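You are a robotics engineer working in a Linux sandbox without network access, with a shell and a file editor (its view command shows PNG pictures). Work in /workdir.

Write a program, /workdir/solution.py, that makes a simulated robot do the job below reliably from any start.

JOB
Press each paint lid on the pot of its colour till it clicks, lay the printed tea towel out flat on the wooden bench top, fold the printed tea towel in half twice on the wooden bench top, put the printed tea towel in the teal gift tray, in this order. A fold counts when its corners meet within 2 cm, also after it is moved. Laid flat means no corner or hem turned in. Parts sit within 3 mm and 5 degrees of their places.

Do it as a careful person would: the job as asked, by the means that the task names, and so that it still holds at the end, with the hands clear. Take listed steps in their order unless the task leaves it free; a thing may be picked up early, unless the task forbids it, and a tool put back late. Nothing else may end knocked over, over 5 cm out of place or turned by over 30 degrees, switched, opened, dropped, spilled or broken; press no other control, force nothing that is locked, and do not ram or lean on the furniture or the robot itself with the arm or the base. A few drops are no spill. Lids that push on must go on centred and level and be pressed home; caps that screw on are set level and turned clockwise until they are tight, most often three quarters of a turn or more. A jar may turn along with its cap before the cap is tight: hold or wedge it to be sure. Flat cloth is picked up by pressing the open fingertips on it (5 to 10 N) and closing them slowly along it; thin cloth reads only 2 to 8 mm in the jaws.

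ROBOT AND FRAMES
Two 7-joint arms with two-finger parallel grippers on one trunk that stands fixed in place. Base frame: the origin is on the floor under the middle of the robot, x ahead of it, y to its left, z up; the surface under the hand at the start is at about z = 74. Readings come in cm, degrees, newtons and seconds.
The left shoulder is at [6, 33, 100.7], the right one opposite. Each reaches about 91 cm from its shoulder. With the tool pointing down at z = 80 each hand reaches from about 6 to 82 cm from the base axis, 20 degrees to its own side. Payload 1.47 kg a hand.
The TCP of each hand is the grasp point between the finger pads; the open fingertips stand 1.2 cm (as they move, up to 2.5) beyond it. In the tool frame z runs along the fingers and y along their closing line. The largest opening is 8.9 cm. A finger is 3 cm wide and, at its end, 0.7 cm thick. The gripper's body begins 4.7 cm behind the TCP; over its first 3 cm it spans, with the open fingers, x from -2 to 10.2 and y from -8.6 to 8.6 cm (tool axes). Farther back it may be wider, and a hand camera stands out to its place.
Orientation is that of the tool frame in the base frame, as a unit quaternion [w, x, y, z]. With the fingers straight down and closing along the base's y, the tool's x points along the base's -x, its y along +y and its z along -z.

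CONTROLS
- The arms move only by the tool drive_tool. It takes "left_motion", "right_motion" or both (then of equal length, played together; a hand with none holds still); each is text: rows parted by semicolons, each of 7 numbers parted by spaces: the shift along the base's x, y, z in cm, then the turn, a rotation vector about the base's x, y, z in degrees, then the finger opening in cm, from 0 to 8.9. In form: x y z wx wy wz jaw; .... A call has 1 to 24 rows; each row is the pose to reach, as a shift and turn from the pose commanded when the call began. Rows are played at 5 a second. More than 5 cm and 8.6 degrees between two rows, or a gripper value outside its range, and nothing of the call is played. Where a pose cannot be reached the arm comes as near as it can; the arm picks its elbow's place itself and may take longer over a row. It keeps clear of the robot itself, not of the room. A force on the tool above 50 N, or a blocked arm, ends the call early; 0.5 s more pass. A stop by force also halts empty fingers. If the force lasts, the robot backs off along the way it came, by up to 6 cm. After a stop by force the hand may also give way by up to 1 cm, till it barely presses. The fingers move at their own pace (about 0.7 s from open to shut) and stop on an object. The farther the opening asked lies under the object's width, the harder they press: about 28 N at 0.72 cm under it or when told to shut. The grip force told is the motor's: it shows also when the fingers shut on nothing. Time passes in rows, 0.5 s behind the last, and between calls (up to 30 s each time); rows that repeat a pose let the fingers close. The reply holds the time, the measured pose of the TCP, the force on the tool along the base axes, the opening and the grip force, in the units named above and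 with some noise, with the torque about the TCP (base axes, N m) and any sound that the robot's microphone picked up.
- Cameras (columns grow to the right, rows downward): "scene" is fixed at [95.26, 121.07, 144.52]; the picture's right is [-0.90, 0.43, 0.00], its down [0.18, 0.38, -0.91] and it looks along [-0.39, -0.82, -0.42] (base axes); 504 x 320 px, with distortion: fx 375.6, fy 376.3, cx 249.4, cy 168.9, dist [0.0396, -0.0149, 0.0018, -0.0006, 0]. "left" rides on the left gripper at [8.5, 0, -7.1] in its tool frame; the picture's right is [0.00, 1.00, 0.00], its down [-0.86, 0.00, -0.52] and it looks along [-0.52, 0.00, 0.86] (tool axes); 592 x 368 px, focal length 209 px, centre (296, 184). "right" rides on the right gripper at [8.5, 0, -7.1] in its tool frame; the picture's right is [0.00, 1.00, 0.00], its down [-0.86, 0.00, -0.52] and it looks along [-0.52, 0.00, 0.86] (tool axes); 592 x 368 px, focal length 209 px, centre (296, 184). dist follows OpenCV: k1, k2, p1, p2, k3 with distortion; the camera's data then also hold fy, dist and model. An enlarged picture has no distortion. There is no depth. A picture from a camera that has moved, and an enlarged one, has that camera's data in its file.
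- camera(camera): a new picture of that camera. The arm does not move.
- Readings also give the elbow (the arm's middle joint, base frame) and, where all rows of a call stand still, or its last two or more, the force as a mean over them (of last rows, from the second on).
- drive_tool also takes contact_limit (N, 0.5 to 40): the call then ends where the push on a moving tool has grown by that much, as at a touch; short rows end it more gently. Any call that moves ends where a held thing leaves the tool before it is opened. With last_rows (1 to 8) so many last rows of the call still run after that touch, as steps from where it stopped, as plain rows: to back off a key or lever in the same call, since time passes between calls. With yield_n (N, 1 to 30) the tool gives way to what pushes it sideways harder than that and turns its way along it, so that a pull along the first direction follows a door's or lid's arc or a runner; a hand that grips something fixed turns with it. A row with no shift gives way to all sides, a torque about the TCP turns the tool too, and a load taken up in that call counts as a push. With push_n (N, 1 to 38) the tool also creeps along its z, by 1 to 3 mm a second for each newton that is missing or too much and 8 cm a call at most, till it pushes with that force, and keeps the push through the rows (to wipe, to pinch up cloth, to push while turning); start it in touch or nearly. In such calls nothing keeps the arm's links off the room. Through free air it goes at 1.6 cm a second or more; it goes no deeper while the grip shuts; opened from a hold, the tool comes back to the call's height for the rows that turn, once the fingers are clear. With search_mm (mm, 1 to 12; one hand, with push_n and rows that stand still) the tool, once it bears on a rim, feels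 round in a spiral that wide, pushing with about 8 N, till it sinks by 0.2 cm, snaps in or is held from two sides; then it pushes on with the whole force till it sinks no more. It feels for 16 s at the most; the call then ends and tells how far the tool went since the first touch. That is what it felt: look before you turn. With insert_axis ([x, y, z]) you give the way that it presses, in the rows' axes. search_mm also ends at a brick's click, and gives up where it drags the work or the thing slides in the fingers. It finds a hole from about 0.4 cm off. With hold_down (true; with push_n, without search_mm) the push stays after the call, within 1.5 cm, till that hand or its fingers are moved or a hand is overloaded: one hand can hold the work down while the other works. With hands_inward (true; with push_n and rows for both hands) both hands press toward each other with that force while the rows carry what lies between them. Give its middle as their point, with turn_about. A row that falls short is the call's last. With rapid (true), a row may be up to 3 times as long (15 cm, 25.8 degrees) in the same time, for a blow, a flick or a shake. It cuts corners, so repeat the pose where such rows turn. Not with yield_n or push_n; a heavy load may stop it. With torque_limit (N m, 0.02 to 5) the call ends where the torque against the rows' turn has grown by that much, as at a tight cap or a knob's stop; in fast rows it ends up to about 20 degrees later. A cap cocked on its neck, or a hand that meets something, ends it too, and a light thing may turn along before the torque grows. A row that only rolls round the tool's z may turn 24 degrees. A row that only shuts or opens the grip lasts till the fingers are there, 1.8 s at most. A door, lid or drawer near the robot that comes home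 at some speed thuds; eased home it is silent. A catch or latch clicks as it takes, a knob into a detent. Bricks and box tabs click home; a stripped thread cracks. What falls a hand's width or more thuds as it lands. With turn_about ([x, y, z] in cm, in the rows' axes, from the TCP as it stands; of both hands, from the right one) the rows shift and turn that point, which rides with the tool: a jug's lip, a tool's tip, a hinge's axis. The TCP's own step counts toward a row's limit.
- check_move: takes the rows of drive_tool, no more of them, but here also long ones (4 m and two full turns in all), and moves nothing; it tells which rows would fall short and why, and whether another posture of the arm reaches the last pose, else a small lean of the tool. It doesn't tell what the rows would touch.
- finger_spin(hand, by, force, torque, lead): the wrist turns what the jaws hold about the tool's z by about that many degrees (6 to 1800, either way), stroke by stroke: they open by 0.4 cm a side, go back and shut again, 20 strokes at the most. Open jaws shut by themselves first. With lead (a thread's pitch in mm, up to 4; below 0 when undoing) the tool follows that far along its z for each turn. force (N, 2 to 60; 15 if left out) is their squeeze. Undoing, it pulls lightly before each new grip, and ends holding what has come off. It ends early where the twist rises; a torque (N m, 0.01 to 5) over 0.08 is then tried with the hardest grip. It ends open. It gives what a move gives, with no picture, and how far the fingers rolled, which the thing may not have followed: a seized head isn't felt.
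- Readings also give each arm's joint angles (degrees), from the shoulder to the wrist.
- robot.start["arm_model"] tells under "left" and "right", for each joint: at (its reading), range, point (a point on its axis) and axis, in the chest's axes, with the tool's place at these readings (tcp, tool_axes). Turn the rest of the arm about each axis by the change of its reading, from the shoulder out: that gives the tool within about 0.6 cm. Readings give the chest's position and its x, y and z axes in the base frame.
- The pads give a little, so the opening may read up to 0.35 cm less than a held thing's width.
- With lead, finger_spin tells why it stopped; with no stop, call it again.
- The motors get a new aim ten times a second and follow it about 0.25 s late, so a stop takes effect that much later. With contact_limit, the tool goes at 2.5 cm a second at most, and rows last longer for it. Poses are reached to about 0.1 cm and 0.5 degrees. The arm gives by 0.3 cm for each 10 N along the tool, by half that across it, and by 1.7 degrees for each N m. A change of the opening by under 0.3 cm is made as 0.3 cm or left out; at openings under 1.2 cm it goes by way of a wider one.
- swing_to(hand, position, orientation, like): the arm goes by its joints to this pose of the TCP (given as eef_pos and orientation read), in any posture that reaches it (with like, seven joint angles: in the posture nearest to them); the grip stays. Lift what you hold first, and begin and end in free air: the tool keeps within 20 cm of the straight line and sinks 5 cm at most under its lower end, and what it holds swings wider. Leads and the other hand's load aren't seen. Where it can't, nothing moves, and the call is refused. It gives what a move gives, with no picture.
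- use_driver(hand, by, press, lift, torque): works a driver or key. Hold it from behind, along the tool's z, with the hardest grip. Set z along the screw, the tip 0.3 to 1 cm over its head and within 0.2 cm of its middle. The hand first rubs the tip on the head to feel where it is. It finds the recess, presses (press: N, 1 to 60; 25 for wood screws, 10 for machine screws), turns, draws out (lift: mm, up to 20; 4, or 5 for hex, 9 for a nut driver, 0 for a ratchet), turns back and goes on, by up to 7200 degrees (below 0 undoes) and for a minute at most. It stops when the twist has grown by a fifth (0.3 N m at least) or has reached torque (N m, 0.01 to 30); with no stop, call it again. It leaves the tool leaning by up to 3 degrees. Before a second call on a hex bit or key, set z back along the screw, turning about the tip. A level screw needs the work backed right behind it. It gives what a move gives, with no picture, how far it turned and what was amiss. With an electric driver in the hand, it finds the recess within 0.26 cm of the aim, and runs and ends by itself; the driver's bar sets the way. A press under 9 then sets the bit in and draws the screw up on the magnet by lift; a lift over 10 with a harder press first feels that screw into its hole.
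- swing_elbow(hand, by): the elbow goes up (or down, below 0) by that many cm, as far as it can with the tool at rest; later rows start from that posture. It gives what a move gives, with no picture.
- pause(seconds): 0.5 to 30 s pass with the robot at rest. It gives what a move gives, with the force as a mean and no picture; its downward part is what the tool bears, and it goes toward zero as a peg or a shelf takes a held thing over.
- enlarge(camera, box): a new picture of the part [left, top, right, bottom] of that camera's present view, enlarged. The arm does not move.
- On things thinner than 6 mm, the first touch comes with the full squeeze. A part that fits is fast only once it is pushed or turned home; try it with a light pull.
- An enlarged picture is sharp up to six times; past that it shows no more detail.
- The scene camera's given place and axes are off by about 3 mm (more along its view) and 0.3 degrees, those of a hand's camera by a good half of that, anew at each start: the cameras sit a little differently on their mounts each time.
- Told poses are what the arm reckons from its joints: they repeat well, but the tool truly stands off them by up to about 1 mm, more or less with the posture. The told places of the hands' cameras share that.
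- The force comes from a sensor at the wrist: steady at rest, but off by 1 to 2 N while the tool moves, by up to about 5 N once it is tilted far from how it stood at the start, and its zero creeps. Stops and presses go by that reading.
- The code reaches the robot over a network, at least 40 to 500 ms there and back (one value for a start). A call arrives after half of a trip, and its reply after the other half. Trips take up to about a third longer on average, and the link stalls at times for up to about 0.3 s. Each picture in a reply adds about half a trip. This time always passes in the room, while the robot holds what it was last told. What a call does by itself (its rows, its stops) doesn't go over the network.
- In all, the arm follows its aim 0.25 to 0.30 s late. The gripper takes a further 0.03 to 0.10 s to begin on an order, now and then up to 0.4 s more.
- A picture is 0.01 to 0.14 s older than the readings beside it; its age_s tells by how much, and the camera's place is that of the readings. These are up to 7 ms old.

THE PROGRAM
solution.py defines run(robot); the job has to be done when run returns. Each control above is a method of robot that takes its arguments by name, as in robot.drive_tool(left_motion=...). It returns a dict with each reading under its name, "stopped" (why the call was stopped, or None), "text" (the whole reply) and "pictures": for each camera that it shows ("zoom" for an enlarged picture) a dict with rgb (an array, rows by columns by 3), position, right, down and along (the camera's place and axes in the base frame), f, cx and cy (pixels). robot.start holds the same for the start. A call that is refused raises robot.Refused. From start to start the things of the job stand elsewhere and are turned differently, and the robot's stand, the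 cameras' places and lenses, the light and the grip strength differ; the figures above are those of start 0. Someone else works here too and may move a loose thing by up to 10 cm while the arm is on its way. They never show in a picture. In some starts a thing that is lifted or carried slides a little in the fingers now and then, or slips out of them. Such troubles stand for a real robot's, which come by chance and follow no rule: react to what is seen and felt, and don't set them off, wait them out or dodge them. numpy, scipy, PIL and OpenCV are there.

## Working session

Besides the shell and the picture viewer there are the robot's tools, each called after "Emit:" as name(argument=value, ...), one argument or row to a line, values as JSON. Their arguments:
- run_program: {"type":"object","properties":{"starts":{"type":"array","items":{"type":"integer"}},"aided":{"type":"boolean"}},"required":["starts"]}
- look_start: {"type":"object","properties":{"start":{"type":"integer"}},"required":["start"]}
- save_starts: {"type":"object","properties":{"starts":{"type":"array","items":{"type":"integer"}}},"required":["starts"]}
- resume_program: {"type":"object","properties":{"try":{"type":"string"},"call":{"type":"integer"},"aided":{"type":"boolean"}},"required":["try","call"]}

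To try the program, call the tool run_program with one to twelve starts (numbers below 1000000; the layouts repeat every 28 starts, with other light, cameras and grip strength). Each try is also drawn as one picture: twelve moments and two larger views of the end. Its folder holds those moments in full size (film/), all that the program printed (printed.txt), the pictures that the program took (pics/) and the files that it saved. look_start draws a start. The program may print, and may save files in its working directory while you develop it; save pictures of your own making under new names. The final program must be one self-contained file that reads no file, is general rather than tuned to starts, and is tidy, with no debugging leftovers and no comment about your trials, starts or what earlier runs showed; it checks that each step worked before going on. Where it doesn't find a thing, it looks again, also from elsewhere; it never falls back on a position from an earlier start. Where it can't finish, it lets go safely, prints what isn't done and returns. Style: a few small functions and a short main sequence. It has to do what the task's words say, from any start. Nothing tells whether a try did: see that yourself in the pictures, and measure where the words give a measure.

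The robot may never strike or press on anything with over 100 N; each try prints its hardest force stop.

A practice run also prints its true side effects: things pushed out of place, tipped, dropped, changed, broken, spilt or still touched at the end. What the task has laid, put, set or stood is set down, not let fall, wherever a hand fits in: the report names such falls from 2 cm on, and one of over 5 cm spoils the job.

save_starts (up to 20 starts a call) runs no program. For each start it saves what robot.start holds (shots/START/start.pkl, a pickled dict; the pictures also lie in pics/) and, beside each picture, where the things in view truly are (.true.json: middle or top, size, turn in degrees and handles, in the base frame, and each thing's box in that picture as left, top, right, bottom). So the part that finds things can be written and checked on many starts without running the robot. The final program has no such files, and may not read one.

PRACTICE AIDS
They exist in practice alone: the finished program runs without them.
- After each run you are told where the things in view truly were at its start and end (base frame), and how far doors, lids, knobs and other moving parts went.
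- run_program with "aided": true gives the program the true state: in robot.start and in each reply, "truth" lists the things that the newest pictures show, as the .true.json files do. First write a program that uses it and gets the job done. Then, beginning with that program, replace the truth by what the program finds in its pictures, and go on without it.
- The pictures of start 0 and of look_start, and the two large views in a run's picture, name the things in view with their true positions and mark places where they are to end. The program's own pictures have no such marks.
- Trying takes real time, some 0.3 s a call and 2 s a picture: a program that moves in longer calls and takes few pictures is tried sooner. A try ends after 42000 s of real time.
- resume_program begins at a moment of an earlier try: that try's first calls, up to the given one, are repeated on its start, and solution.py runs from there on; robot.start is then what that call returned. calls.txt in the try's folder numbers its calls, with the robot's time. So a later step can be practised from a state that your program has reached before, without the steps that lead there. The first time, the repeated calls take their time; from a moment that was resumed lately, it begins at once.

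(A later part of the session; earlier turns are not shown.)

```bash
cd /workdir; cat src/lidsee.py src/lids.py src/clothsee.py
```

```text
LID_RADIUS, LID_HEIGHT = 1.97, 1.2
RIM_INNER, RIM_OUTER, POT_TOP = 1.45, 1.71, TOP + 4.2
HUES = {"red": -1, "orange": 22, "yellow": 45, "green": 130, "blue": 224}
COLOURS = (*HUES, "black")
PAINT_AREA = (15, -100), (90, 15)


def hue_and_saturation(rgb):
    hsv = cv2.cvtColor(np.float32(rgb).reshape(-1, 1, 3) / 255, cv2.COLOR_RGB2HSV).reshape(np.shape(rgb))
    return hsv[..., 0], hsv[..., 1]


def colour_at(plan, i):
    """Names a round patch by its least glaring part."""
    rgb = plan.rgb[norm(plan.xy - plan.xy[i]) < 1.1]
    hue, saturation = hue_and_saturation(rgb[rgb.min(1) <= np.percentile(rgb.min(1), 35)].mean(0))
    name = min(HUES, key=lambda n: abs(nearest_turn(hue - HUES[n], 0)))
    return name if saturation > (0.16 if name == "green" else 0.27) else "black"


def spot_pots(pic):
    """Open pots by colour: white rings, darker inside and outside."""
    plan = Plan(pic, POT_TOP, *PAINT_AREA, 0.15)
    white = np.log(cv2.GaussianBlur(plan.rgb.min(2), (0, 0), 0.7) + 20)
    inside, rim, outside = (plan.around(white, r) for r in (1.1, 1.6, 2.3))
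    score = np.sort(np.sqrt(np.clip(rim - inside, 0, 0.5) * np.clip(rim - outside, 0, 0.5)), 0)[:10].mean(0)
    return {colour_at(plan, i): plan.xy[i] for i in plan.peaks(score, 0.23, 2)}


def spot_lids(pic):
    """Lids by colour: plain discs that stand out from wood."""
    plan = Plan(pic, TOP + LID_HEIGHT, *PAINT_AREA, 0.25)
    rgb = cv2.GaussianBlur(plan.rgb, (0, 0), 0.8)
    colour = lab(rgb) * np.float32([0.6, 1, 1])
    inside = plan.around(colour, 1.45)
    contrast = np.sort(norm(inside - plan.around(colour, 3.0)), 0)[1:5].mean(0)
    hue, saturation = hue_and_saturation(rgb)
    on_wood = plan.around(np.float32((hue < 50) & (saturation > 0.15)), 3.5).mean(0) > 0.35
    score = contrast / (norm(inside - colour).mean(0) + 4) * on_wood * ndi.binary_erosion(plan.seen, iterations=8)
    return {colour_at(plan, i): vec(*plan.xy[i], TOP + LID_HEIGHT) for i in plan.peaks(score, 1.8, 2)}


def round_edge(pic, image, discs, radius, near, far, step):
    """Outward steps of the image along each disc's outline, which lies at height near on the camera's side and far on the other.

    A disc is x, y, z and the lean of its axis as in a pose."""
    axes = Rot.from_rotvec(np.c_[discs[:, 4], -discs[:, 3], 0 * discs[:, 3]], degrees=True).as_matrix()
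    out = np.einsum("nij,jk->nki", axes[..., :2], toward(np.arange(0, 360, 7.5)))
    facing = np.einsum("nki,ni->nk", out, pic["position"] - discs[:, :3]) > radius
    middle = discs[:, None, :3] + np.where(facing, near, far)[..., None] * axes[:, None, :, 2]
    px = project(pic, middle + radius * out)
    way = px - project(pic, middle)
    way *= step / norm(way)[..., None]
    return sample(image, px + way) - sample(image, px - way)


def fit_disc(pic, image, rate, guess, spread):
    """Coarse to fine, from several tilts; returns the disc and how well its outline shows."""
    spread, scale = vec(*spread), pic["f"] / norm(guess[:3] - pic["position"])
    pitch = vec(0, 0, 0, *unit(pic["along"][:2])) * spread
    fits = []
    for disc in np.unique([guess - 1.5 * pitch, guess, guess + 1.5 * pitch], axis=0):
        for blur, shift, lean in ((0.2, 1, 0.2), (0.07, 0.35, 0.6), (0.035, 0.15, 0.3)):
            soft, step = cv2.GaussianBlur(image, (0, 0), blur * scale), 1.2 * blur * scale
            disc = maximise(lambda d: rate(soft, d, step) - 0.002 * norm((d - guess) / (spread + 1e-6)) ** 2, disc, spread * [shift, shift, shift, lean, lean], 9, 160)
        fits.append((disc, rate(soft, disc[None], step)[0]))
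    return max(fits, key=lambda fit: fit[1])


def fit_lid(pic, colour, guess, spread):
    def rate(image, discs, step):
        outline, face = (round_edge(pic, image, discs, LID_RADIUS, near, 0.56, step) for near in (-0.6, 0.56))
        return (np.arcsinh(-outline[..., 0] / 0.08) + 0.1 * np.arcsinh(abs(face[..., 1]) / 0.03)).mean(1) / 3
    image = np.dstack([tint(pic["rgb"], colour), np.log(np.float32(pic["rgb"]).mean(2) + 10)])
    return fit_disc(pic, image, rate, guess, spread)


def tint(rgb, colour):
    """How strongly each pixel shows this colour, whatever the shading."""
    rgb = np.float32(rgb) + 10
    if colour == "black":
        return -0.7 * np.log(rgb[..., 0]) - abs(rgb[..., 0] - rgb[..., 2]) / 150
    return rgb @ np.float32(np.cos(np.radians(HUES[colour] - vec(0, 120, 240)))) / rgb.mean(-1)


def fit_rim(pic, xy):
    def rate(image, discs, step):
        inner, outer = (np.tanh(round_edge(pic, image, discs, r, 0, 0, step) / 50).mean(1) for r in (RIM_INNER, RIM_OUTER))
        return 0.25 * inner - 0.75 * outer
    return fit_disc(pic, np.float32(pic["rgb"].min(2)), rate, vec(*xy, POT_TOP, 0, 0), (0.6, 0.6, 0.2, 0, 0))


LID_HAND = "right"
PAINT_VIEWS = [pose((38, -46), 114, 340), pose((60, -46), 110, 180), pose((45, -68), 108, 250), pose((45, -25), 108, 250), pose((50, -55), 100, 100)]
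CLOSE_UP = (176, 115, 416, 264)


class PaintSet:
    """Where the pots and the loose lids were last seen."""

    def __init__(self, bot):
        self.bot, self.pots, self.lids, self.shut = bot, {}, {}, set()
        self.views = itertools.cycle(PAINT_VIEWS)

    def survey(self, colours):
        for view in itertools.islice(self.views, len(PAINT_VIEWS)):
            self.bot.shift(LID_HAND, (0, 0, max(0, 88 - self.bot.pose(LID_HAND)[2])))
            self.bot.go(LID_HAND, reachable(LID_HAND, view))
            pic = self.bot.look(LID_HAND)
            open_pots = spot_pots(pic)
            self.pots.update(open_pots)
            for colour, lid in spot_lids(pic).items():
                raised = locate(pic, project(pic, lid), POT_TOP)
                if all(norm(raised[:2] - pot) > 2.5 for pot in self.pots.values()):
                    self.lids[colour] = lid
                elif colour not in open_pots:
                    self.lids.setdefault(colour, raised)
            if all(c in self.pots and c in self.lids for c in colours):
                return True
        return False

    def yaw(self):
        """The hand's turn that closes the fingers along the rows of pots."""
        xy = np.array(list(self.pots.values()))
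        gaps = [heading(a - b) for a, b in itertools.combinations(xy, 2) if norm(a - b) < 6.3]
        return np.median([nearest_turn(g, 180, 90) for g in gaps or [0]])


def upright(xy, z, yaw):
    return reachable(LID_HAND, pose(xy, z, yaw), 64.7)


def holds_lid(bot):
    return 3.7 < bot.width(LID_HAND) < 4.35


def finger_room(pic, lid):
    """The turn at which the fingers come down on the plainest ground."""
    plan = Plan(pic, lid[2] - LID_HEIGHT / 2, lid[:2] - 5, lid[:2] + 5, 0.2)
    offset, colour = plan.xy - lid[:2], lab(plan.rgb)
    ground = np.median(colour[abs(norm(offset) - 3.3) < 0.4], 0)

    def clutter(yaw):
        under = (abs(offset @ toward(yaw)) < 1.8) & (abs(abs(offset @ toward(yaw + 90)) - 3.5) < 0.65)
        return max(np.percentile(norm(colour[under] - ground), 95), 9) + abs(yaw - 180) / 30
    return min(range(90, 271, 10), key=clutter)


def fetch_lid(bot, colour, near, yaw):
    bot.go(LID_HAND, upright(near, near[2] + 7.5, yaw), jaw=5.4)
    pic = bot.look(LID_HAND, CLOSE_UP)
    lid, quality = fit_lid(pic, colour, vec(*near, 0, 0), (0.7, 0.7, 0.5, 13, 13))
    log("LIDFIT", colour, lid, quality, TRUTH.get(colour + " paint lid"))
    if quality < 0.42:
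        raise Setback("the lid is not where it was")
    yaw = finger_room(pic, lid) if norm(lid[3:]) < 9 else nearest_turn(heading(lid[3:]), 180, 180)
    bot.go(LID_HAND, upright(lid, lid[2] + 5, yaw))
    bot.go(LID_HAND, upright(lid, lid[2] - 0.9, yaw), step=0.45, contact_limit=3.5)
    depth = lid[2] - bot.pose(LID_HAND)[2]
    if depth > -0.1:
        bot.shift(LID_HAND, (0, 0, np.clip(depth - 0.35, 0.05, 0.5)))
        bot.fingers([LID_HAND], 0)
    if not holds_lid(bot):
        bot.fingers([LID_HAND], 5.4)
        raise Setback("the fingers did not get the lid")
    bot.go(LID_HAND, upright(lid, max(POT_TOP, lid[2]) + 2.5, yaw), step=3)


def seating_pose(bot, colour, paints):
    """Sees lid and pot in one picture; returns the pose that has the lid on the pot's neck."""
    for last in (False, True):
        bot.go(LID_HAND, upright(paints.pots[colour], POT_TOP + 7, paints.yaw()))
        if not holds_lid(bot):
            raise Setback("the lid slipped out")
        pic, hand = bot.look(LID_HAND, CLOSE_UP), bot.pose(LID_HAND)
        rim, quality = fit_rim(pic, paints.pots[colour])
        paint = colour_at(Plan(pic, rim[2], rim[:2] - 1.2, rim[:2] + 1.2, 0.1), (12, 12))
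        log("RIMFIT", colour, rim, quality, paint)
        if quality > 0.45 and paint in (colour, "black"):
            break
        if last or not paints.survey([colour]):
            raise Setback("the pot is not to be seen")
    paints.pots[colour] = rim[:2]
    lid, quality = fit_lid(pic, colour, vec(*advance(hand, -0.3)[:3], 0, 0), (0.3, 0.3, 0.3, 10, 10))
    log("INHAND", colour, lid - hand[[0, 1, 2, 4, 5]], quality, TRUTH.get(colour + " paint lid"))
    if quality < 0.35 or norm(lid[3:]) > 9:
        raise Setback("the lid sits askew in the fingers")
    goal = hand[:3] + rim[:3] - lid[:3]
    return upright(goal, goal[2] - 0.1, hand[3])


def set_lid(bot, goal):
    above = goal + vec(0, 0, 1.0, 0, 0, 0)
    bot.go(LID_HAND, goal + vec(0, 0, 2.5, 0, 0, 0), goal + vec(0, 0, 1.3, 0, 0, 0), above, step=2.5)
    bot.settle(LID_HAND, above)
    bot.go(LID_HAND, goal, step=0.1, contact_limit=3)
    log("SET", bot.pose(LID_HAND) - goal)
    if bot.pose(LID_HAND)[2] > goal[2] + 0.35:
        bot.fingers([LID_HAND], 0, 0, push_n=6, search_mm=2.5)
    bot.fingers([LID_HAND], 4.7)
    bot.shift(LID_HAND, (0, 0, 2.5), step=1.3)


def press_lid(bot):
    """Presses with the shut fingertips, harder step by step and without side force, till the lid clicks."""
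    bot.fingers([LID_HAND], 0)
    bot.go(LID_HAND, upright(bot.pose(LID_HAND), POT_TOP + 2.2, bot.pose(LID_HAND)[3]))
    zero = bot.force(LID_HAND)
    bot.shift(LID_HAND, (0, 0, -2), step=0.25, contact_limit=4)
    clicked = bot.heard("snap", "click")
    while not clicked and bot.force(LID_HAND)[2] < 40 and bot.pose(LID_HAND)[2] > POT_TOP:
        bot.shift(LID_HAND, (*(bot.force(LID_HAND) - zero)[:2] / 40, -0.3))
        clicked = bot.heard("snap", "click")
    bot.shift(LID_HAND, (0, 0, 4), step=2)
    return clicked


def lay_aside(bot, paints):
    """Sets the held lid down on bare bench, where it lies level."""
    spot = np.mean(list(paints.pots.values()), 0) + (-3, 17)
    while any(norm(spot - lid[:2]) < 8 for lid in paints.lids.values()):
        spot[1] += 2
    bot.go(LID_HAND, upright(spot, POT_TOP + 5, 180))
    bot.go(LID_HAND, upright(spot, TOP, 180), step=0.45, contact_limit=5)
    bot.fingers([LID_HAND], 4.5, 5.4)


def shut_pot(bot, paints, colour, yaw):
    if not (colour in paints.pots and colour in paints.lids or paints.survey([colour])):
        raise Setback("lid or pot not found")
    fetch_lid(bot, colour, paints.lids[colour], yaw)
    set_lid(bot, seating_pose(bot, colour, paints))
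    paints.lids[colour] = vec(*paints.pots[colour], POT_TOP)
    if press_lid(bot):
        paints.shut.add(colour)


def shut_pots(bot):
    """Returns the colours whose pots are still open."""
    paints = PaintSet(bot)
    paints.survey(COLOURS)
    for colour in sorted(COLOURS, key=lambda c: paints.pots.get(c, [99])[0]):
        for yaw in (180, 180, 260, 100, 220, 140):
            try:
                shut_pot(bot, paints, colour, yaw)
            except Setback as trouble:
                log("SETBACK", colour, trouble)
                paints.lids.pop(colour, None)
                if holds_lid(bot):
                    lay_aside(bot, paints)
            if colour in paints.shut:
                break
    return set(COLOURS) - paints.shut


LONG, SHORT = 48.0, 35.0
STARS = np.array([(2.67 + 10.67 * i, 3.5 + 7 * j) for i in range(2) for j in range(2)])
HEARTS = np.array([(8, 7), (8, 14), (18.67, 7)])
TRAY_SIZE, TRAY_HEIGHT = vec(22.5, 30), 3.5
BENCH_AREA = (10, -70), (105, 75)
Corner = collections.namedtuple("Corner", "xy long short flaw")


def largest(mask, weight=None):
    """The connected part of the mask that holds the most weight."""
    parts, count = ndi.label(mask)
    totals = ndi.sum(mask if weight is None else weight, parts, range(1, count + 1))
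    return parts == 1 + np.argmax(totals) if count and max(totals) > 0 else mask & False


def flooded(rgb, inside, outside):
    """The inside, grown up to the sharpest edges that part it from the outside."""
    return cv2.watershed(np.uint8(rgb), np.int32(np.where(inside, 2, outside))) == 2


def shades(rgb):
    return np.moveaxis(np.log(cv2.GaussianBlur(np.float32(rgb), (0, 0), 0.8) + 5), -1, 0)


def wood_colour(pic):
    """Warmth (red over blue) and blue of the bench top, which is the warmest large thing in the picture."""
    r, g, b = shades(pic["rgb"])
    brown = (r > 4.3) & (abs(r - b - 0.35) < 0.3) & (abs(r - g - 0.63 * (r - b)) < 0.05)
    if not brown.any():
        raise Setback("the bench is not to be seen")
    wood = brown & (r - b > np.percentile((r - b)[brown], 80) - 0.12)
    return np.median((r - b)[wood]), np.median(b[wood])


class Scene(Plan):
    """Wood, tray and towel as one picture shows them on the level z; plain is the weight of cloth that shows no print."""

    def __init__(self, pic, z=TOP, area=BENCH_AREA, cell=0.2, plain=0.0):
        super().__init__(pic, z, *area, cell)
        r, g, b = shades(self.rgb)
        warmth, blue = wood_colour(pic)
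        self.clear = self.seen & (np.maximum(r, b) > 4.3)
        self.wood = self.clear & (r - b > warmth - 0.15) & (r - g < 0.45)
        self.teal = self.seen & (g - r > 0.35) & (b - g < 0.3)
        stars = self.clear & (b - g > 0.2) & (b - r > 0.3) & (g - r < 1.3 * (b - g))
        hearts = self.clear & (r - g > 0.4) & (r - g > 2.8 * (g - b))
        blue = np.median(b[self.wood]) if self.wood.mean() > 0.1 else blue
        paleness = np.where(self.clear & (r - b < warmth - 0.1) & (g - r < 0.2), (warmth - r + b).clip(max=0.4) + b - blue, 0)
        pale, marks = paleness > (0.58 if plain else 0.8), stars | hearts
        sure = ndi.binary_closing(pale | marks, iterations=2)
        cloth = ndi.binary_opening(sure | flooded(self.rgb, sure, paleness < 0.25) & (paleness > 0.45), iterations=2)
        self.printed = pale & ndi.maximum_filter(marks, int(5 / cell))
        self.cloth = ndi.binary_fill_holes(largest(cloth, self.printed + plain * pale))
        self.stars, self.hearts = self.middles(self.clear & (b - g > 0.12) & (b - r > 0.18)), self.middles(hearts)

    def middles(self, marks):
        _, _, stats, middles = cv2.connectedComponentsWithStats(np.uint8(marks & self.cloth))
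        return self.low + self.cell * middles[1:, ::-1][stats[1:, -1] * self.cell ** 2 > 1.3]

    def area(self):
        return self.cloth.sum() * self.cell ** 2

    def points(self):
        if self.area() < 4:
            raise Setback("the towel is not to be seen")
        return self.xy[self.cloth]

    def farthest(self, direction):
        return self.points()[np.argmax(self.points() @ direction)]

    def axis(self, near):
        """The way of the outline's sides that is nearest to this one."""
        return toward(nearest_turn(cv2.minAreaRect(np.float32(self.points()))[2], heading(near), 90))

    def at(self, mask, xy):
        return ndi.map_coordinates(mask, ((np.atleast_2d(xy) - self.low) / self.cell).T, order=0)

    def cover(self, xy, radius):
        return (self.cloth | self.printed)[norm(self.xy - xy) < radius].mean()

    def corner(self, u, v, near=None):
        """The corner of the outline between the sides that face u and v."""
        points = self.points()
        points = points[norm(points - (self.farthest(u + v) if near is None else near)) < 3.5]
        return u * np.percentile(points @ u, 98) + v * np.percentile(points @ v, 98)

    def ends(self, across, side=-1):
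        """The left and right end of the side that runs this way and faces to its left (-1) or right (1)."""
        return np.array([self.corner(side * right_of(across), SIDE[h] * across) for h in HANDS])

    def frames(self):
        """For each star, taken as a corner star, the corner that the print implies and the ways of its long and short edge."""
        for star, heart, turn in itertools.product(self.stars, self.hearts, (1, -1)):
            if 5.2 < norm(heart - star) < 7.4:
                angle = heading(heart - star) - turn * heading(HEARTS[0] - STARS[0])
                axes = np.array([toward(angle), toward(angle + 90 * turn)])
                pairs = [(due, min(seen - star, key=lambda mark: norm(mark - due)))
                         for marks, seen in ((STARS[1:], self.stars), (HEARTS, self.hearts)) for due in (marks - STARS[0]) @ axes]
                angle += np.mean([nearest_turn(heading(mark) - heading(due), 0) for due, mark in pairs if norm(mark - due) < 1.7])
                axes = np.array([toward(angle), toward(angle + 90 * turn)])
                yield star - STARS[0] @ axes, axes

    def flaw(self, xy, axes):
        """How much the outline differs from a square corner here; the tip weighs most."""
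        spots = np.mgrid[-3:5:0.25, -3:5:0.25].reshape(2, -1).T
        depth, places = spots.min(1), xy + spots @ axes
        wrong = np.where(depth > 0, ~self.at(self.cloth, places), self.at(self.cloth | ~self.seen, places))
        return np.sum(wrong * (abs(depth) > 0.6) / (1 + norm(spots) / 2)) / 16

    def corners(self, limit=0.25):
        """The towel's own corners that lie open on the bench."""
        found = []
        for c in sorted((Corner(xy, *axes, self.flaw(xy, axes)) for xy, axes in self.frames()), key=lambda c: c.flaw):
            if c.flaw < limit and all(norm(c.xy - f.xy) > 6 for f in found):
                found.append(c._replace(xy=self.corner(-c.long, -c.short, c.xy)))
        return found

    def tips(self):
        """The four ends of the outline's diagonals, in order round it."""
        return np.array([self.farthest(toward(heading(self.axis((1, 0))) + a)) for a in (45, 135, 225, 315)])

    def lies_flat(self):
        """Whether the whole print shows, with full sides and a margin beyond each corner star."""
        if len(self.stars) < 25 or self.area() < LONG * SHORT:
            return False
        sides = list(zip(self.tips(), np.roll(self.tips(), -1, 0), (LONG, SHORT, LONG, SHORT)))
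        gaps = ndi.distance_transform_edt(~self.cloth) * self.cell
        return all(norm(a - b) > full - 2 and self.at(gaps, np.linspace(a, b)).max() < 1.6 and norm(self.stars - a).min() > 2.8 for a, b, full in sides)
```

```bash
cd /workdir; diff src_042/cloth.py src/cloth.py | head -220; cat src/dry.py; cat tmp/t7.py
```

```text
6c6
< BITES, GAP, HEM, INSET, LAYER = (3.0, 3.4, 3.8), 1.2, 2.1, 1.5, 0.13
---
> BITES, GAP, HEM, INSET, LAYER, FINGER = (3.0, 3.4, 3.8), 1.2, 2.1, 1.5, 0.13, 0.7
9,10c9
< UNROLL = (1.3, 0, 0), (2.3, 0, 0), (3.4, 0, 0), (3.4, 0.8, 0), (2.6, 1.6, 0), (1.8, 2.4, 0), (1.4, 3, 0), (1.4, 3, 1), (1.4, 3, 5.5)
< LEAVE = (1.3, 0, 0), (2, 0, 0.3), (2, 0, 1.5), (2, 0, 3.2)
---
> LET_SINK = (1.3, 0, 0), (2.5, 0, 0), (4, 0, 0.3), (4, 0, 2), (4, 0, 4.5)
12,17c11,17
< Edge = collections.namedtuple("Edge", "way side layers left right")
< Grip = collections.namedtuple("Grip", "yaw inset depth skew", defaults=(3.0, 0))
< LOOSE_EDGES = [Edge(way, -1, 1, Grip(270, inset), Grip(yaw, 2.5)) for way, yaw in ((90, 90), (22, 270)) for inset in (2.5, 4.5)]
< SINGLE_EDGE = Edge(90, -1, 1, Grip(270, 1.9), Grip(90, 1.9))
< DOUBLE_EDGE = Edge(0, -1, 2, Grip(270, 1.9, 3.2), Grip(270, 2.8, 3.2))
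< SPINE = Edge(0, -1, 4, Grip(270, 3.0, 2.8), Grip(270, 3.0, 2.8))
---
> Pile = collections.namedtuple("Pile", "thickness level depth gap force")
> Edge = collections.namedtuple("Edge", "way pile insets yaws")
> SINGLE, DOUBLE, FOURFOLD = Pile(LAYER, 0.4, 3.0, GAP, 6), Pile(0.22, 1.1, 3.2, GAP, 9.5), Pile(0.43, 1.3, 5.3, 1.5, 12)
> LOOSE_EDGES = [Edge(way, SINGLE, (inset, 2.5), (270, yaw)) for way, yaw in ((90, 90), (22, 270)) for inset in (2.5, 4.5)]
> NEAR_EDGE = Edge(90, SINGLE, (INSET, INSET), (270, 90))
> LEFT_EDGE = Edge(0, DOUBLE, (INSET, 2.8), (270, 270))
> LAST_FOLD = Edge(0, FOURFOLD, (2.6, 2.6), (270, 270))
121c121
<     def close_view(self, xy, yaw=180):
---
>     def close_view(self, xy):
123c123
<         carry(self.bot, self.post | over("right", xy, 22, yaw), jaw=OPEN)
---
>         carry(self.bot, self.post | over("right", xy + 3 * X, 22), jaw=OPEN)
128a129,135
>     def tray_view(self):
>         carry(self.bot, over("right", self.bot.pose("right")[:2] - 8 * Y, 16, self.bot.pose("right")[3]))
>         carry(self.bot, over("left", self.tray, 26, 90) | over("right", (self.edge + 20, self.tray[1] - 45), 24), jaw=OPEN)
>         scene = Scene(self.bot.look("left"), TOP + 0.9, (self.tray - 18, self.tray + 18), 0.1)
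>         log("INTRAY", self.tray, vec(*cv2.minAreaRect(np.float32(scene.points()))[0]), vec(*cv2.minAreaRect(np.float32(scene.points()))[1]), scene.area(), TW())
>         return scene
> 
142c149
<     return force[2], 2 * torque[:2] @ right_of(spread) / (spread @ spread)
---
>     return force[2], 2 * torque[:2] @ right_of(spread) / max(spread @ spread, 1)
148,149c155,157
<         height = bases[h] + drops[h] * (1 - min(jaw, 3) / 6)
<         return pose(bites[h].xy + bites[h].out * jaw / 2, TOP + height, bites[h].yaw, -bites[h].out * np.degrees(drops[h] / max(jaw, 3)))
---
>         slope = drops[h] / (max(jaw, 0 if jaws[-1] else 3) + FINGER)
>         height = bases[h] + drops[h] - slope * (jaw + FINGER) / 2
>         return pose(bites[h].xy + bites[h].out * jaw / 2, TOP + height, bites[h].yaw, -bites[h].out * np.degrees(slope))
154c162
<     bases, drops = dict.fromkeys(bites, base + 0.05), dict.fromkeys(bites, thickness)
---
>     bases, drops = dict.fromkeys(bites, base + 0.05), {h: 1.2 * thickness * norm(bite.out) for h, bite in bites.items()}
160,161c168,169
<     for _ in range(6):
<         loads = {h: finger_loads(bot, h, unloaded[h], bite.out * (jaws[0] + 0.7)) for h, bite in bites.items()}
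---
>     for _ in range(8):
>         loads = {h: finger_loads(bot, h, unloaded[h], bite.out * (jaws[0] + FINGER)) for h, bite in bites.items()}
163c171
<         if all(press > 0.6 * force - 2.7 and (not balanced or press - abs(excess - 1) > 0.55 * force) for press, excess in loads.values()):
---
>         if all(press - balanced * abs(excess) > 0.6 * force for press, excess in loads.values()):
166c174
<             tilt = 0.12 * np.clip((1 - excess) / press, -1, 1) if balanced and press > 3 else 0
---
>             tilt = -0.09 * np.clip(excess / press, -1, 1) if balanced and press > 3 else 0
168c176
<             bases[h] += np.clip((press - force) / 18, -force / 25, 0.6) - tilt / 2
---
>             bases[h] += np.clip((press - force) / 20, -force / 25, 0.6) - tilt / 2
174a183,184
>     if balanced:
>         log("AFTER", *[vec(*finger_loads(bot, h, unloaded[h], bite.out * (jaws[-1] + FINGER))) for h, bite in bites.items()])
343c353
<         self.edge, self.ends, self.deeper = edge, ends, deeper
---
>         self.edge, self.ends, self.depth = edge, ends, edge.pile.depth + deeper
345,346c355,356
<         self.bites = self.bites_for(ends.mean(0), way_of(ends), edge.side)
<         self.opening = max(toward(grip.skew) @ (grip.depth, grip.inset) for grip in edge[-2:]) + deeper + GAP
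---
>         self.bites = self.bites_for(ends.mean(0), way_of(ends), -1)
>         self.opening = self.depth + edge.pile.gap
350,356c360,362
<         bites, turn = {}, nearest_turn(heading(across), self.edge.way) - 90
<         for h, grip in zip(HANDS, self.edge[-2:]):
<             ways = np.array([side * right_of(across), SIDE[h] * across])
<             out = toward(grip.skew) @ ways
<             xy = middle + (-grip.depth, self.length / 2 - grip.inset) @ ways - out * self.deeper
<             bites[h] = Bite(xy, out, grip.yaw + turn + side * SIDE[h] * grip.skew)
<         return bites
---
>         out, turn = side * right_of(across), nearest_turn(heading(across), self.edge.way) - 90
>         return {h: Bite(middle - out * self.depth + SIDE[h] * across * (self.length / 2 - inset), out, yaw + turn)
>                 for h, inset, yaw in zip(HANDS, self.edge.insets, self.edge.yaws)}
363c369
<         return self.poses(self.ends.mean(0) - self.edge.side * right_of(across) * back, across, self.edge.side * flat, height)
---
>         return self.poses(self.ends.mean(0) + right_of(across) * back, across, -flat, height)
372,377c378,380
<     thickness, force = {1: (LAYER, 7), 2: (0.21, 13), 4: (0.42, V.get('force', 15))}[hold.edge.layers]
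<     stroke(bot, hold.bites, (*np.arange(hold.opening, 1.3, -0.5), 0), thickness, 0, force, (5.5, 3, 1.5), hold.edge.layers > 1)
<     far = np.argmax(hold.ends[:, 0])
<     if hold.edge.layers > 1:
<         zoom(bot, [HANDS[far]], "shut")
<         log("SHUT", bot.pose(HANDS[far])[:3], TW())
---
>     pile, far = hold.edge.pile, np.argmax(hold.ends[:, 0])
>     stroke(bot, hold.bites, (*np.arange(hold.opening, 1.3, -0.5), 0), pile.thickness, 0, pile.force, (5.5, 3, 1.5), pile is FOURFOLD)
>     log("SHUT", *map(bot.width, HANDS), TW())
379c382
<         if hold.edge.layers == 1:
---
>         if pile is SINGLE:
381,388c384,390
<             return min(map(bot.width, HANDS)) > 0.15
<         if hold.edge.layers == 4:
<             carry(bot, hold.lifted(0, 2.5), hold.lifted(0, 6.5), step=2)
<             return 0.29 < bot.width("left") < 0.85 and bot.width("right") > 0.15
<         carry(bot, hold.lifted(0, 2.5), hold.lifted(7, 6.5, 0.45), step=2)
<         behind = bench.see(HANDS[far], hold.ends[far], 12).cover(hold.ends[far] - 2 * X, 4)
<         log("BEHIND", behind)
<         return min(map(bot.width, HANDS)) > 0.15 and behind < 0.06
---
>         elif pile is DOUBLE:
>             carry(bot, hold.lifted(0, 2.5), hold.lifted(7, 6.5, 0.4), step=2)
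>             if bench.see(HANDS[far], hold.ends[far], 12).cover(hold.ends[far] - 2 * X, 4) > 0.06:
>                 return False
>         else:
>             carry(bot, hold.lifted(0, 3), hold.lifted(0, 9), step=3)
>         return min(map(bot.width, HANDS)) > max(0.15, 0.7 * pile.thickness)
394,398c396,400
<     hold = Hold(edge, scene.ends(scene.axis(toward(edge.way)), edge.side))
<     for deeper in (0, 0.6, 1.2):
<         carry(bot, above({h: bite._replace(xy=bite.xy + 2 * bite.out) for h, bite in hold.bites.items()}, 10), jaw=OPEN)
<         hold = Hold(edge, bench.ends_below(hold.ends, edge.side, 0.4 if edge.layers == 1 else 1.1), deeper)
<         log("ENDS", edge.layers, deeper, *hold.ends, TW())
---
>     hold = Hold(edge, scene.ends(scene.axis(toward(edge.way))))
>     for deeper in (0, 0.4, 0.8):
>         carry(bot, above({h: bite._replace(xy=bite.xy + (hold.depth - 1.2) * bite.out) for h, bite in hold.bites.items()}, 10), jaw=OPEN)
>         hold = Hold(edge, bench.ends_below(hold.ends, -1, edge.pile.level), deeper)
>         log("ENDS", round(edge.pile.thickness / 0.11), deeper, *hold.ends, TW())
402c404
<         zoom(bot, HANDS, "edge")
---
>         zoom(bot, HANDS[:1], "edge")
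406c408
<         carry(bot, hold.lifted(-0.3, 2), hold.lifted(-0.5, 0.3 + 0.1 * edge.layers), step=1.5)
---
>         carry(bot, hold.lifted(-0.3, 2), hold.lifted(-0.5, 0.3 + edge.pile.thickness), step=1.5)
444,445c446,447
<         yaws = {"left": edge.left.yaw, "right": edge.right.yaw}
<         comb_out(bot, bench, yaws, pull_taut(bot, bench, yaws, SHORT - edge.left.inset - edge.right.inset)[0])
---
>         yaws = dict(zip(HANDS, edge.yaws))
>         comb_out(bot, bench, yaws, pull_taut(bot, bench, yaws, SHORT - sum(edge.insets))[0])
458c460
<         if passes and scene.lies_flat() and Hold(SINGLE_EDGE, scene.ends(scene.axis(Y))).possible(bench):
---
>         if passes and scene.lies_flat() and Hold(NEAR_EDGE, scene.ends(scene.axis(Y))).possible(bench):
471,485c473
< def loosen(bot, hold, middle, across, side, steps):
<     zoom(bot, HANDS, "down")
<     log("DOWN", *[bot.pose(h)[:3] for h in HANDS], TW())
<     release(bot, {h: bite.out for h, bite in hold.bites_for(middle, across, side).items()}, steps)
<     zoom(bot, HANDS, "loose")
<     log("LOOSE", TW())
<     carry(bot, hold.poses(middle, across, side, 5), hold.poses(middle, across, side, 10))
< 
< 
< def lay_edge(bot, hold, middle, across, side, height, steps):
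<     set_down(bot, hold.poses(middle, across, side, height), side * right_of(across))
<     loosen(bot, hold, middle, across, side, steps)
< 
< 
< def turn_over(bot, bench, scene, edge, low, high, arc, level):
---
> def turn_over(bot, bench, scene, edge, low, high, arc):
487c475
<     ends = scene.ends(scene.axis(toward(edge.way)), -edge.side)
---
>     ends = scene.ends(scene.axis(toward(edge.way)), 1)
491c479
<     ends = bench.ends_below(ends, 1, level, 8.5)
---
>     ends = bench.ends_below(ends, 1, edge.pile.level, 8.5)
497a486,498
> def lay_on(bot, bench, hold, ends, goal):
>     """Sets the ends of the held edge down at the goal, which moves along with the ends of the lower half if they slide ahead."""
>     for last in (False, False, True):
>         across, slid = way_of(goal), np.zeros(2)
>         set_down(bot, hold.poses(goal.mean(0), across, 1, 0.9), right_of(across))
>         with contextlib.suppress(Setback):
>             slid = ((bench.ends_below(ends, 1, SINGLE.level, 6) - ends) @ right_of(across)).clip(0, 2.5)
>         log("SLID", slid, TW())
>         if last or max(slid) < 0.7:
>             return goal.mean(0), across
>         ends, goal = (points + np.outer(slid, right_of(across)) for points in (ends, goal))
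> 
> 
499c500
<     """Turns the near half over onto the far one, and keeps up with it where it slides ahead."""
---
>     """Turns the near half over onto the far one."""
501,515c502,509
<     hold, ends = turn_over(bot, bench, scene, SINGLE_EDGE, None, (max(bench.edge + 28, 55), bench.tray[1] - 40), arc, 0.4)
<     for back, height in ((6, 7), (2, 3.7), (0, 1.6), (0, V["low1"])):
<         across, out = way_of(ends), right_of(way_of(ends))
<         goal = ends + np.outer(V["beyond1"], out)
<         middle, across = goal.mean(0) - V["aside1"] * across, way_of(goal)
<         carry(bot, hold.poses(middle - back * out, across, 1, height), step=2.5)
<         if 1 < height < 4:
<             with contextlib.suppress(Setback):
<                 ahead = (bench.ends_below(ends, 1, 0.4, 6) - ends) @ out
<                 ends = ends + np.outer(ahead.clip(0, 2.5), out)
<                 log("SLID", back, ahead, TW())


TOP = 76.5
W = {}
_log = log
_init = Plan.__init__
Bot.width = lambda self, h: 0.5
Bot.wrench = lambda self, h: vec(0, 0, 11 if self.pose(h)[2] < TOP + 1.2 else 0, 0, 0, 0)
zoom = lambda *a: None


def fake_look(self, cam, box=None):
    if cam == "scene":
        return None
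    p = self.pose(cam); R = rotation(p)
    return dict(position=tcp(p) + R.apply([8.5, 0, -7.1]), right=R.apply([0, 1, 0]), down=R.apply([-.856, 0, -.517]), along=R.apply([-.517, 0, .856]), f=209, cx=296, cy=184, rgb=np.zeros((240, 592, 3), np.uint8))


Bot.look = fake_look


def paint(self, pic, z, low, high, cell):
    _init(self, pic, z, low, high, cell)
    xy = self.xy; rgb = self.rgb
    rgb[:] = 60
    rgb[xy[..., 0] > W["xn"]] = (140, 110, 88)
    rgb[(abs(xy - W["tray"]) < TRAY_SIZE / 2).all(-1)] = (20, 130, 140)
    o, u, v, a, b = W["towel"]
    q = (xy - o) @ np.array([u, v]).T
    m = (q > 0).all(-1) & (q < (a, b)).all(-1)
    rgb[m] = 235
    rgb[m & (norm((q - STARS[0] + (5.33, 3.5)) % (10.67, 7) - (5.33, 3.5)) < 1.2)] = (50, 80, 190)
    rgb[m & (norm((q - HEARTS[0] + (5.33, 3.5)) % (10.67, 7) - (5.33, 3.5)) < 1.2) & (q[..., 1] > 3) & (q[..., 1] < 32)] = (200, 50, 50)
    rgb[~self.seen] = 0


Plan.__init__ = paint


def log(*a):
    _log(*a)
    b = W.get("bench"); k = str(a[0])
    if k.startswith("#") and b:
        _log("    elbows", b.bot.state["left_elbow"], b.bot.state["right_elbow"], b.bot.state["left_joint angles"], b.bot.state["right_joint angles"])
    if k == "PRESS":
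        W["n"] += 1
        if W["n"] == 1:
            W["towel"] = vec(b.edge + 24, b.lane + 2), toward(25), toward(115), 33, 14
        if W["n"] == 2:
            W["towel"] = vec(b.edge + 16, b.lane - 5), toward(-20), toward(70), 33, 14
        if W["n"] == 3:
            s = 1 if START % 2 else -1
            W["towel"] = vec(b.edge + 7, min(b.lane + 10, 0) - 4), toward(-20 - 36 * s), toward(-20 + 54 * s), 30, 20
        if W["n"] == 4:
            W["towel"] = vec(b.edge + 12, b.lane + 1), toward(-54), toward(36), 30, 30
        if W["n"] == 5:
            W["towel"] = vec(max(b.edge + 4, 27), b.lane - 17.5), X, Y, 40, 35
            if START > 0 and START % 2:
                W["towel"] = vec(b.edge + 18, b.lane + 18), -Y, X, 42, 35
        if W["n"] == 6:
            W["towel"] = vec(max(b.edge + 3, 26), b.lane - 17.5), X, Y, 49, 35.4
    if k == "ENDS" and W["n"] >= 6 and a[1] < 4:
        W["m"] = W.get("m", 0) + 1
        x = max(b.edge + 28, 55) - 24.3
        if W["m"] == 1:
            W["towel"] = vec(x, b.lane - 17.5), X, Y, 24.3, 35
        if W["m"] == 2:
            W["towel"] = W["towel"][:4] + (28,)
        if W["m"] == 3:
            W["towel"] = W["towel"][0] + (0, 8), X, Y, 24.3, 10
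    if k == "ENDS" and a[1] == 4:
        W["m"] = 9
    if k == "SHUT" and W.get("m") == 9:
        W["towel"] = W["towel"][0] + (0, 8), X, Y, 24.3, 10
    if k == "HUNG":
        W["towel"] = b.tray - (9.6, 13.15), X, Y, 17.5, 24.3
    if k == "HELD" and W.get("m") == 2:
        W["towel"] = vec(W["towel"][0][0], max(W["towel"][0][1], min(-12, b.tray[1] - 38))), X, Y, 24.3, 17.5


def run(robot):
    try:
        bot = Bot(Spy(robot))
        W.update(xn=TRUTH["wooden bench top"]["top"][0] - 40, tray=vec(*TRUTH["towel tray"]["top"][:2]), n=0)
        W["towel"] = vec(*TRUTH["printed tea towel"]["centre"][:2]) - (10, 7), X, Y, 20, 14
        W["bench"] = bench = Bench(bot)
        log("BENCH", bench.edge, bench.lane, bench.tray, bench.tray_way)
        bot.go("right", pose((38, -46), 114, 340), pose((58, bench.lane - 36), 85, 180))
        pack_towel(bot, bench)
        log("DONE")
    except Exception:
        log(_tb.format_exc())

wood_colour = lambda pic: (np.log(145 / 93), np.log(93))
Scene.lies_flat = lambda self: self.area() > 1600

white_balance = lambda pic: np.ones(3)
GROSS = GROSS2 = lambda: 0; REPAIR = lambda bot, bench, scene: scene
# offline rehearsal with IK check of every row
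import sys; sys.path.insert(0,'tools')
from fake import *
import ik as K
g={}; exec(open('solution.py').read(),g)
class F2(Fake):
    q={'left':None,'right':None}
    def drive_tool(s,**kw):
        st0=s.st
        for h in ('left','right'):
            if h+'_motion' in kw:
                rs=kw[h+'_motion'].split(';'); m=0
                for i in range(1,len(rs)+1):
                    t=s.t; b=g['Bot'].__new__(g['Bot']); b.state=Fake.drive_tool(s,**{h+'_motion':';'.join(rs[:i])}); s.st=st0; s.t=t
                    m=max(m,g['stretch'](h,b.pose(h)))
                if m>64.35: print('STRETCHWARN',h,round(m,2),b.pose(h).round(1))
        st=Fake.drive_tool(s,**kw); b=g['Bot'].__new__(g['Bot']); b.state=st
        for h in ('left','right'):
            if h+'_motion' in kw and kw[h+'_motion'].count(';')>1:
                p=b.pose(h); q,e=K.ik(h,p)
                rel=p[3]-g['heading'](p[:3]-g['SHOULDER'][h])
                if e>0.3 or not 10<rel<350: print('IKWARN',h,p.round(1),round(e,1),round(rel))
        return st
g['run'](F2(int(sys.argv[1])))
```

```bash
cd /workdir; cat tmp/v1.py; cat tmp/g7.py; cat tools/ik.py; cat tmp/edlib.py
```

```text
# print-implied top corner vs truth
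import re,sys,glob,os,json,ast,pickle; sys.path.insert(0,'/workdir/tools')
import numpy as np,cv2
g={}; exec(''.join(open('/workdir/src/%s.py'%n).read() for n in('base','geom','dev','lidsee','clothsee')),g)
def tw(l): return np.array([list(map(float,t.split())) for t in re.findall(r'\(([-\d. ]+)\)',l.split('TW')[1].split('xy')[0])])
def loadpic(p):
    j=json.load(open(p[:-4]+'.json')); d={k:np.array(v,float) if k in('position','right','down','along') else v for k,v in j.items()}
    d['rgb']=cv2.imread(p)[:,:,::-1].copy(); return d
def items(run,keys):
  for d in sorted(glob.glob(f'/workdir/runs/{run}_start*')):
    L=open(d+'/log.txt').read().split('\n'); o=None; k=-1
    P=sorted((p for p in glob.glob(d+'/pics/*.png') if not os.path.basename(p).startswith('000')),key=lambda p:int(os.path.basename(p).split('_')[0]))
    G={h:g['white_balance'](loadpic(d+'/pics/000_%s.png'%h)) for h in('left','right')}
    for l in L:
        if ' PIC ' in l: k+=1; cam=l.split()[4]
        if l.startswith('VIEW_flat') and l.split()[2]=='True':
            c=tw(l); m=c.mean(0); o=[int(np.argmax((c-m)[:,:2]@v)) for v in ((1,-1),(-1,-1),(-1,1),(1,1))]
        if o and l.startswith(keys):
            pic=loadpic(P[k]); pic['rgb']=np.uint8(np.minimum(pic['rgb']*G[cam],255))
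            yield d[-3:],l,pic,tw(l)[o],P[k]
if __name__=='__main__':
  np.set_printoptions(precision=1,suppress=True,linewidth=190,sign=' ')
  for s,l,pic,T,p in items('053',('FOLDED','INTRAY')):
    tray=l[0]=='I'; m=T[:,:2].mean(0)
    two=tray or np.ptp(T[:,1])<25 or float(l.split()[3])<700
    sc=g['Scene'](pic,74+(0.9 if tray else 0.5),(m-32,m+32),0.2)
    F=[(xy,ax) for xy,ax in sc.frames()]
    out=[]
    for t in ([T[3]] if two else [T[1],T[2]]):
        near=[xy-t[:2] for xy,ax in F if np.linalg.norm(xy-t[:2])<3.5]
        out.append(np.array(near).tolist() and np.round(near,1).tolist())
    print(s,'T' if tray else '2' if two else '1','D %.1f'%np.linalg.norm((T[:,None]-T)[...,:2],axis=-1).max() if two else 'pairs %.1f %.1f'%(np.linalg.norm((T[0]-T[1])[:2]),np.linalg.norm((T[2]-T[3])[:2])),'stars',len(sc.stars),len(sc.hearts),'area %.0f'%sc.area(),out,'z %.1f'%T[3,2],os.path.basename(p)[:-4])
import re,glob,ast,numpy as np,itertools
def tw(l): return np.array([list(map(float,t.split())) for t in re.findall(r'\(([-\d. ]+)\)',l.split('TW')[1].split('xy')[0])])
R=[];Q=[]
for d in sorted(glob.glob('/workdir/runs/053_start*')):
    L=open(d+'/log.txt').read().split('\n'); cur=None
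    for l in L:
        if l.startswith(('JUDGE ','INTRAY')): cur=dict(kind=l[0],out=[],pr=[])
        if cur is None: continue
        if l.startswith('OUTLINE'):
            a=[np.array(ast.literal_eval(x)) for x in re.findall(r'\[[^\]]*\]',l)[:3]]; cur['out'].append((a,tw(l)))
        if l.startswith('PROBES'):
            m=re.match(r'PROBES (\[.*?\]) (\S+) (\[.*?\])',l); cur['pr'].append((float(m[2]),ast.literal_eval(m[3]),tw(l)))
        if l.startswith('GAUGE'):
            (c,u,v),t0=cur['out'][0]; W=np.array([u,v]); t1=tw(l); c1=cur['out'][1][0][0]
            rs=[((t[:,:2]-c)@W.T)[:,k] for k,(f,h,t) in enumerate(cur['pr'])]
            r0=(t0[:,:2]-c)@W.T
            ok=all(abs(rs[k]-r0[:,k]).max()<0.9 for k in(0,1)) and r0.min()>-9
            if ok:
                for k,(f,h,t) in enumerate(cur['pr']): R.append((np.array(h),rs[k].min(),f,d[-3:],cur['kind'],k))
                Q.append((cur['pr'],(c1-c)@W.T,np.linalg.norm((t1[:,None]-t1)[...,:2],axis=-1).max(),d[-3:],cur['kind']))
X=np.arange(-2.6,-.5,.4)
def est(h,ref,drop,first):
    p=h[1+first:]; x=X[first:first+len(p)]
    top={'a':h[0],'m':None,'b':max(h[0],p[0]),'c':(h[0]+p[0])/2}[ref]; best=h[0]
    for i,z in enumerate(p):
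        t=(best if top is None else top)-drop
        if z<t:
            if i==0: return x[0]-0.6
            return x[i-1]+0.4*np.clip((p[i-1]-t)/(p[i-1]-z),0,1)
        best=max(best,z)
    return x[-1]+0.2
res=[]
for ref,drop,first in itertools.product('ambc',(.02,.03,.04,.05,.06,.07,.08,.1),(0,1)):
    e=np.array([np.clip(est(h,ref,drop,first),-2.6,0)-np.clip(t,-2.6,-.4) for h,t,*_ in R]); m=np.median(e)
    res.append((np.mean(np.minimum(abs(e-m),1)),m,np.mean(abs(e-m)>.6),ref,drop,first))
res.sort(); print(len(R)); [print('%.3f bias %.2f out %.2f'%r[:3],r[3:]) for r in res[:10]]
_,m,_,ref,drop,first=res[0]
for pr,sh,D,s,k in sorted(Q,key=lambda q:q[2]):
    e=np.array([est(np.array(h),ref,drop,first)-m for f,h,t in pr])
    print(s,k,'true %.1f'%D,'gauge %.2f / %.2f'%(np.linalg.norm(e),np.linalg.norm(sh-e)),(-e).round(1),'excess',[round(max(h)-f,2) for f,h,t in pr],[round(max(h)-h[0],2) for f,h,t in pr])
import sys; sys.path.insert(0,'/workdir/tools')
from common import *
from scipy.spatial.transform import Rotation as Rot
from scipy.optimize import least_squares
G=src('base')
S=start(0); M=S['arm_model']
def joints(h): return [dict(at=a,range=r,point=p,axis=x) for a,r,p,x in zip(*(M[h][k] for k in ('at','range','point','axis')))]
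def fk(h,q):
    R=np.eye(3); t=np.zeros(3)
    for j,a in zip(joints(h),q):
        r=Rot.from_rotvec(np.array(j['axis'])*(a-j['at']),degrees=True).as_matrix(); p=np.array(j['point'])
        t=t+R@(p-r@p); R=R@r
    return R@np.array(M[h]['tcp'])+t+[0,0,100.73], R@np.array(M[h]['tool_axes']).T
def ik(h,p,q0=None):
    J=joints(h); lo,hi=np.array([j['range'] for j in J]).T
    q0=np.clip(q0 if q0 is not None else [0,0,0,110,0,70,0],lo+1,hi-1); T=G['tcp'](p); Rg=G['rotation'](p).as_matrix()
    def f(q):
        t,R=fk(h,q); return np.r_[t-T,20*Rot.from_matrix(R@Rg.T).as_rotvec(),1e-4*(q-q0)]
    r=least_squares(f,q0,bounds=(lo,hi),max_nfev=60); return r.x,np.linalg.norm(r.fun[:6])
if __name__=='__main__':
    print([j['range'] for j in joints('right')])
    for z in (74,85,100,115):
        for lean in (0,15,-15):
            print(z,lean,[(r,round(ik('right',G['pose']((6+r,-33),z,180,(lean,0)))[1],1)) for r in (10,13,16,19,22,25,28)])
import re
p='/workdir/src/cloth.py'; s=open(p).read()
def sub(a,b):
    global s
    assert s.count(a)==1,(s.count(a),a); s=s.replace(a,b)
def block(a,b,new):
    global s
    i=s.index(a); j=s.index(b,i) if b else len(s); s=s[:i]+new+s[j:]
```

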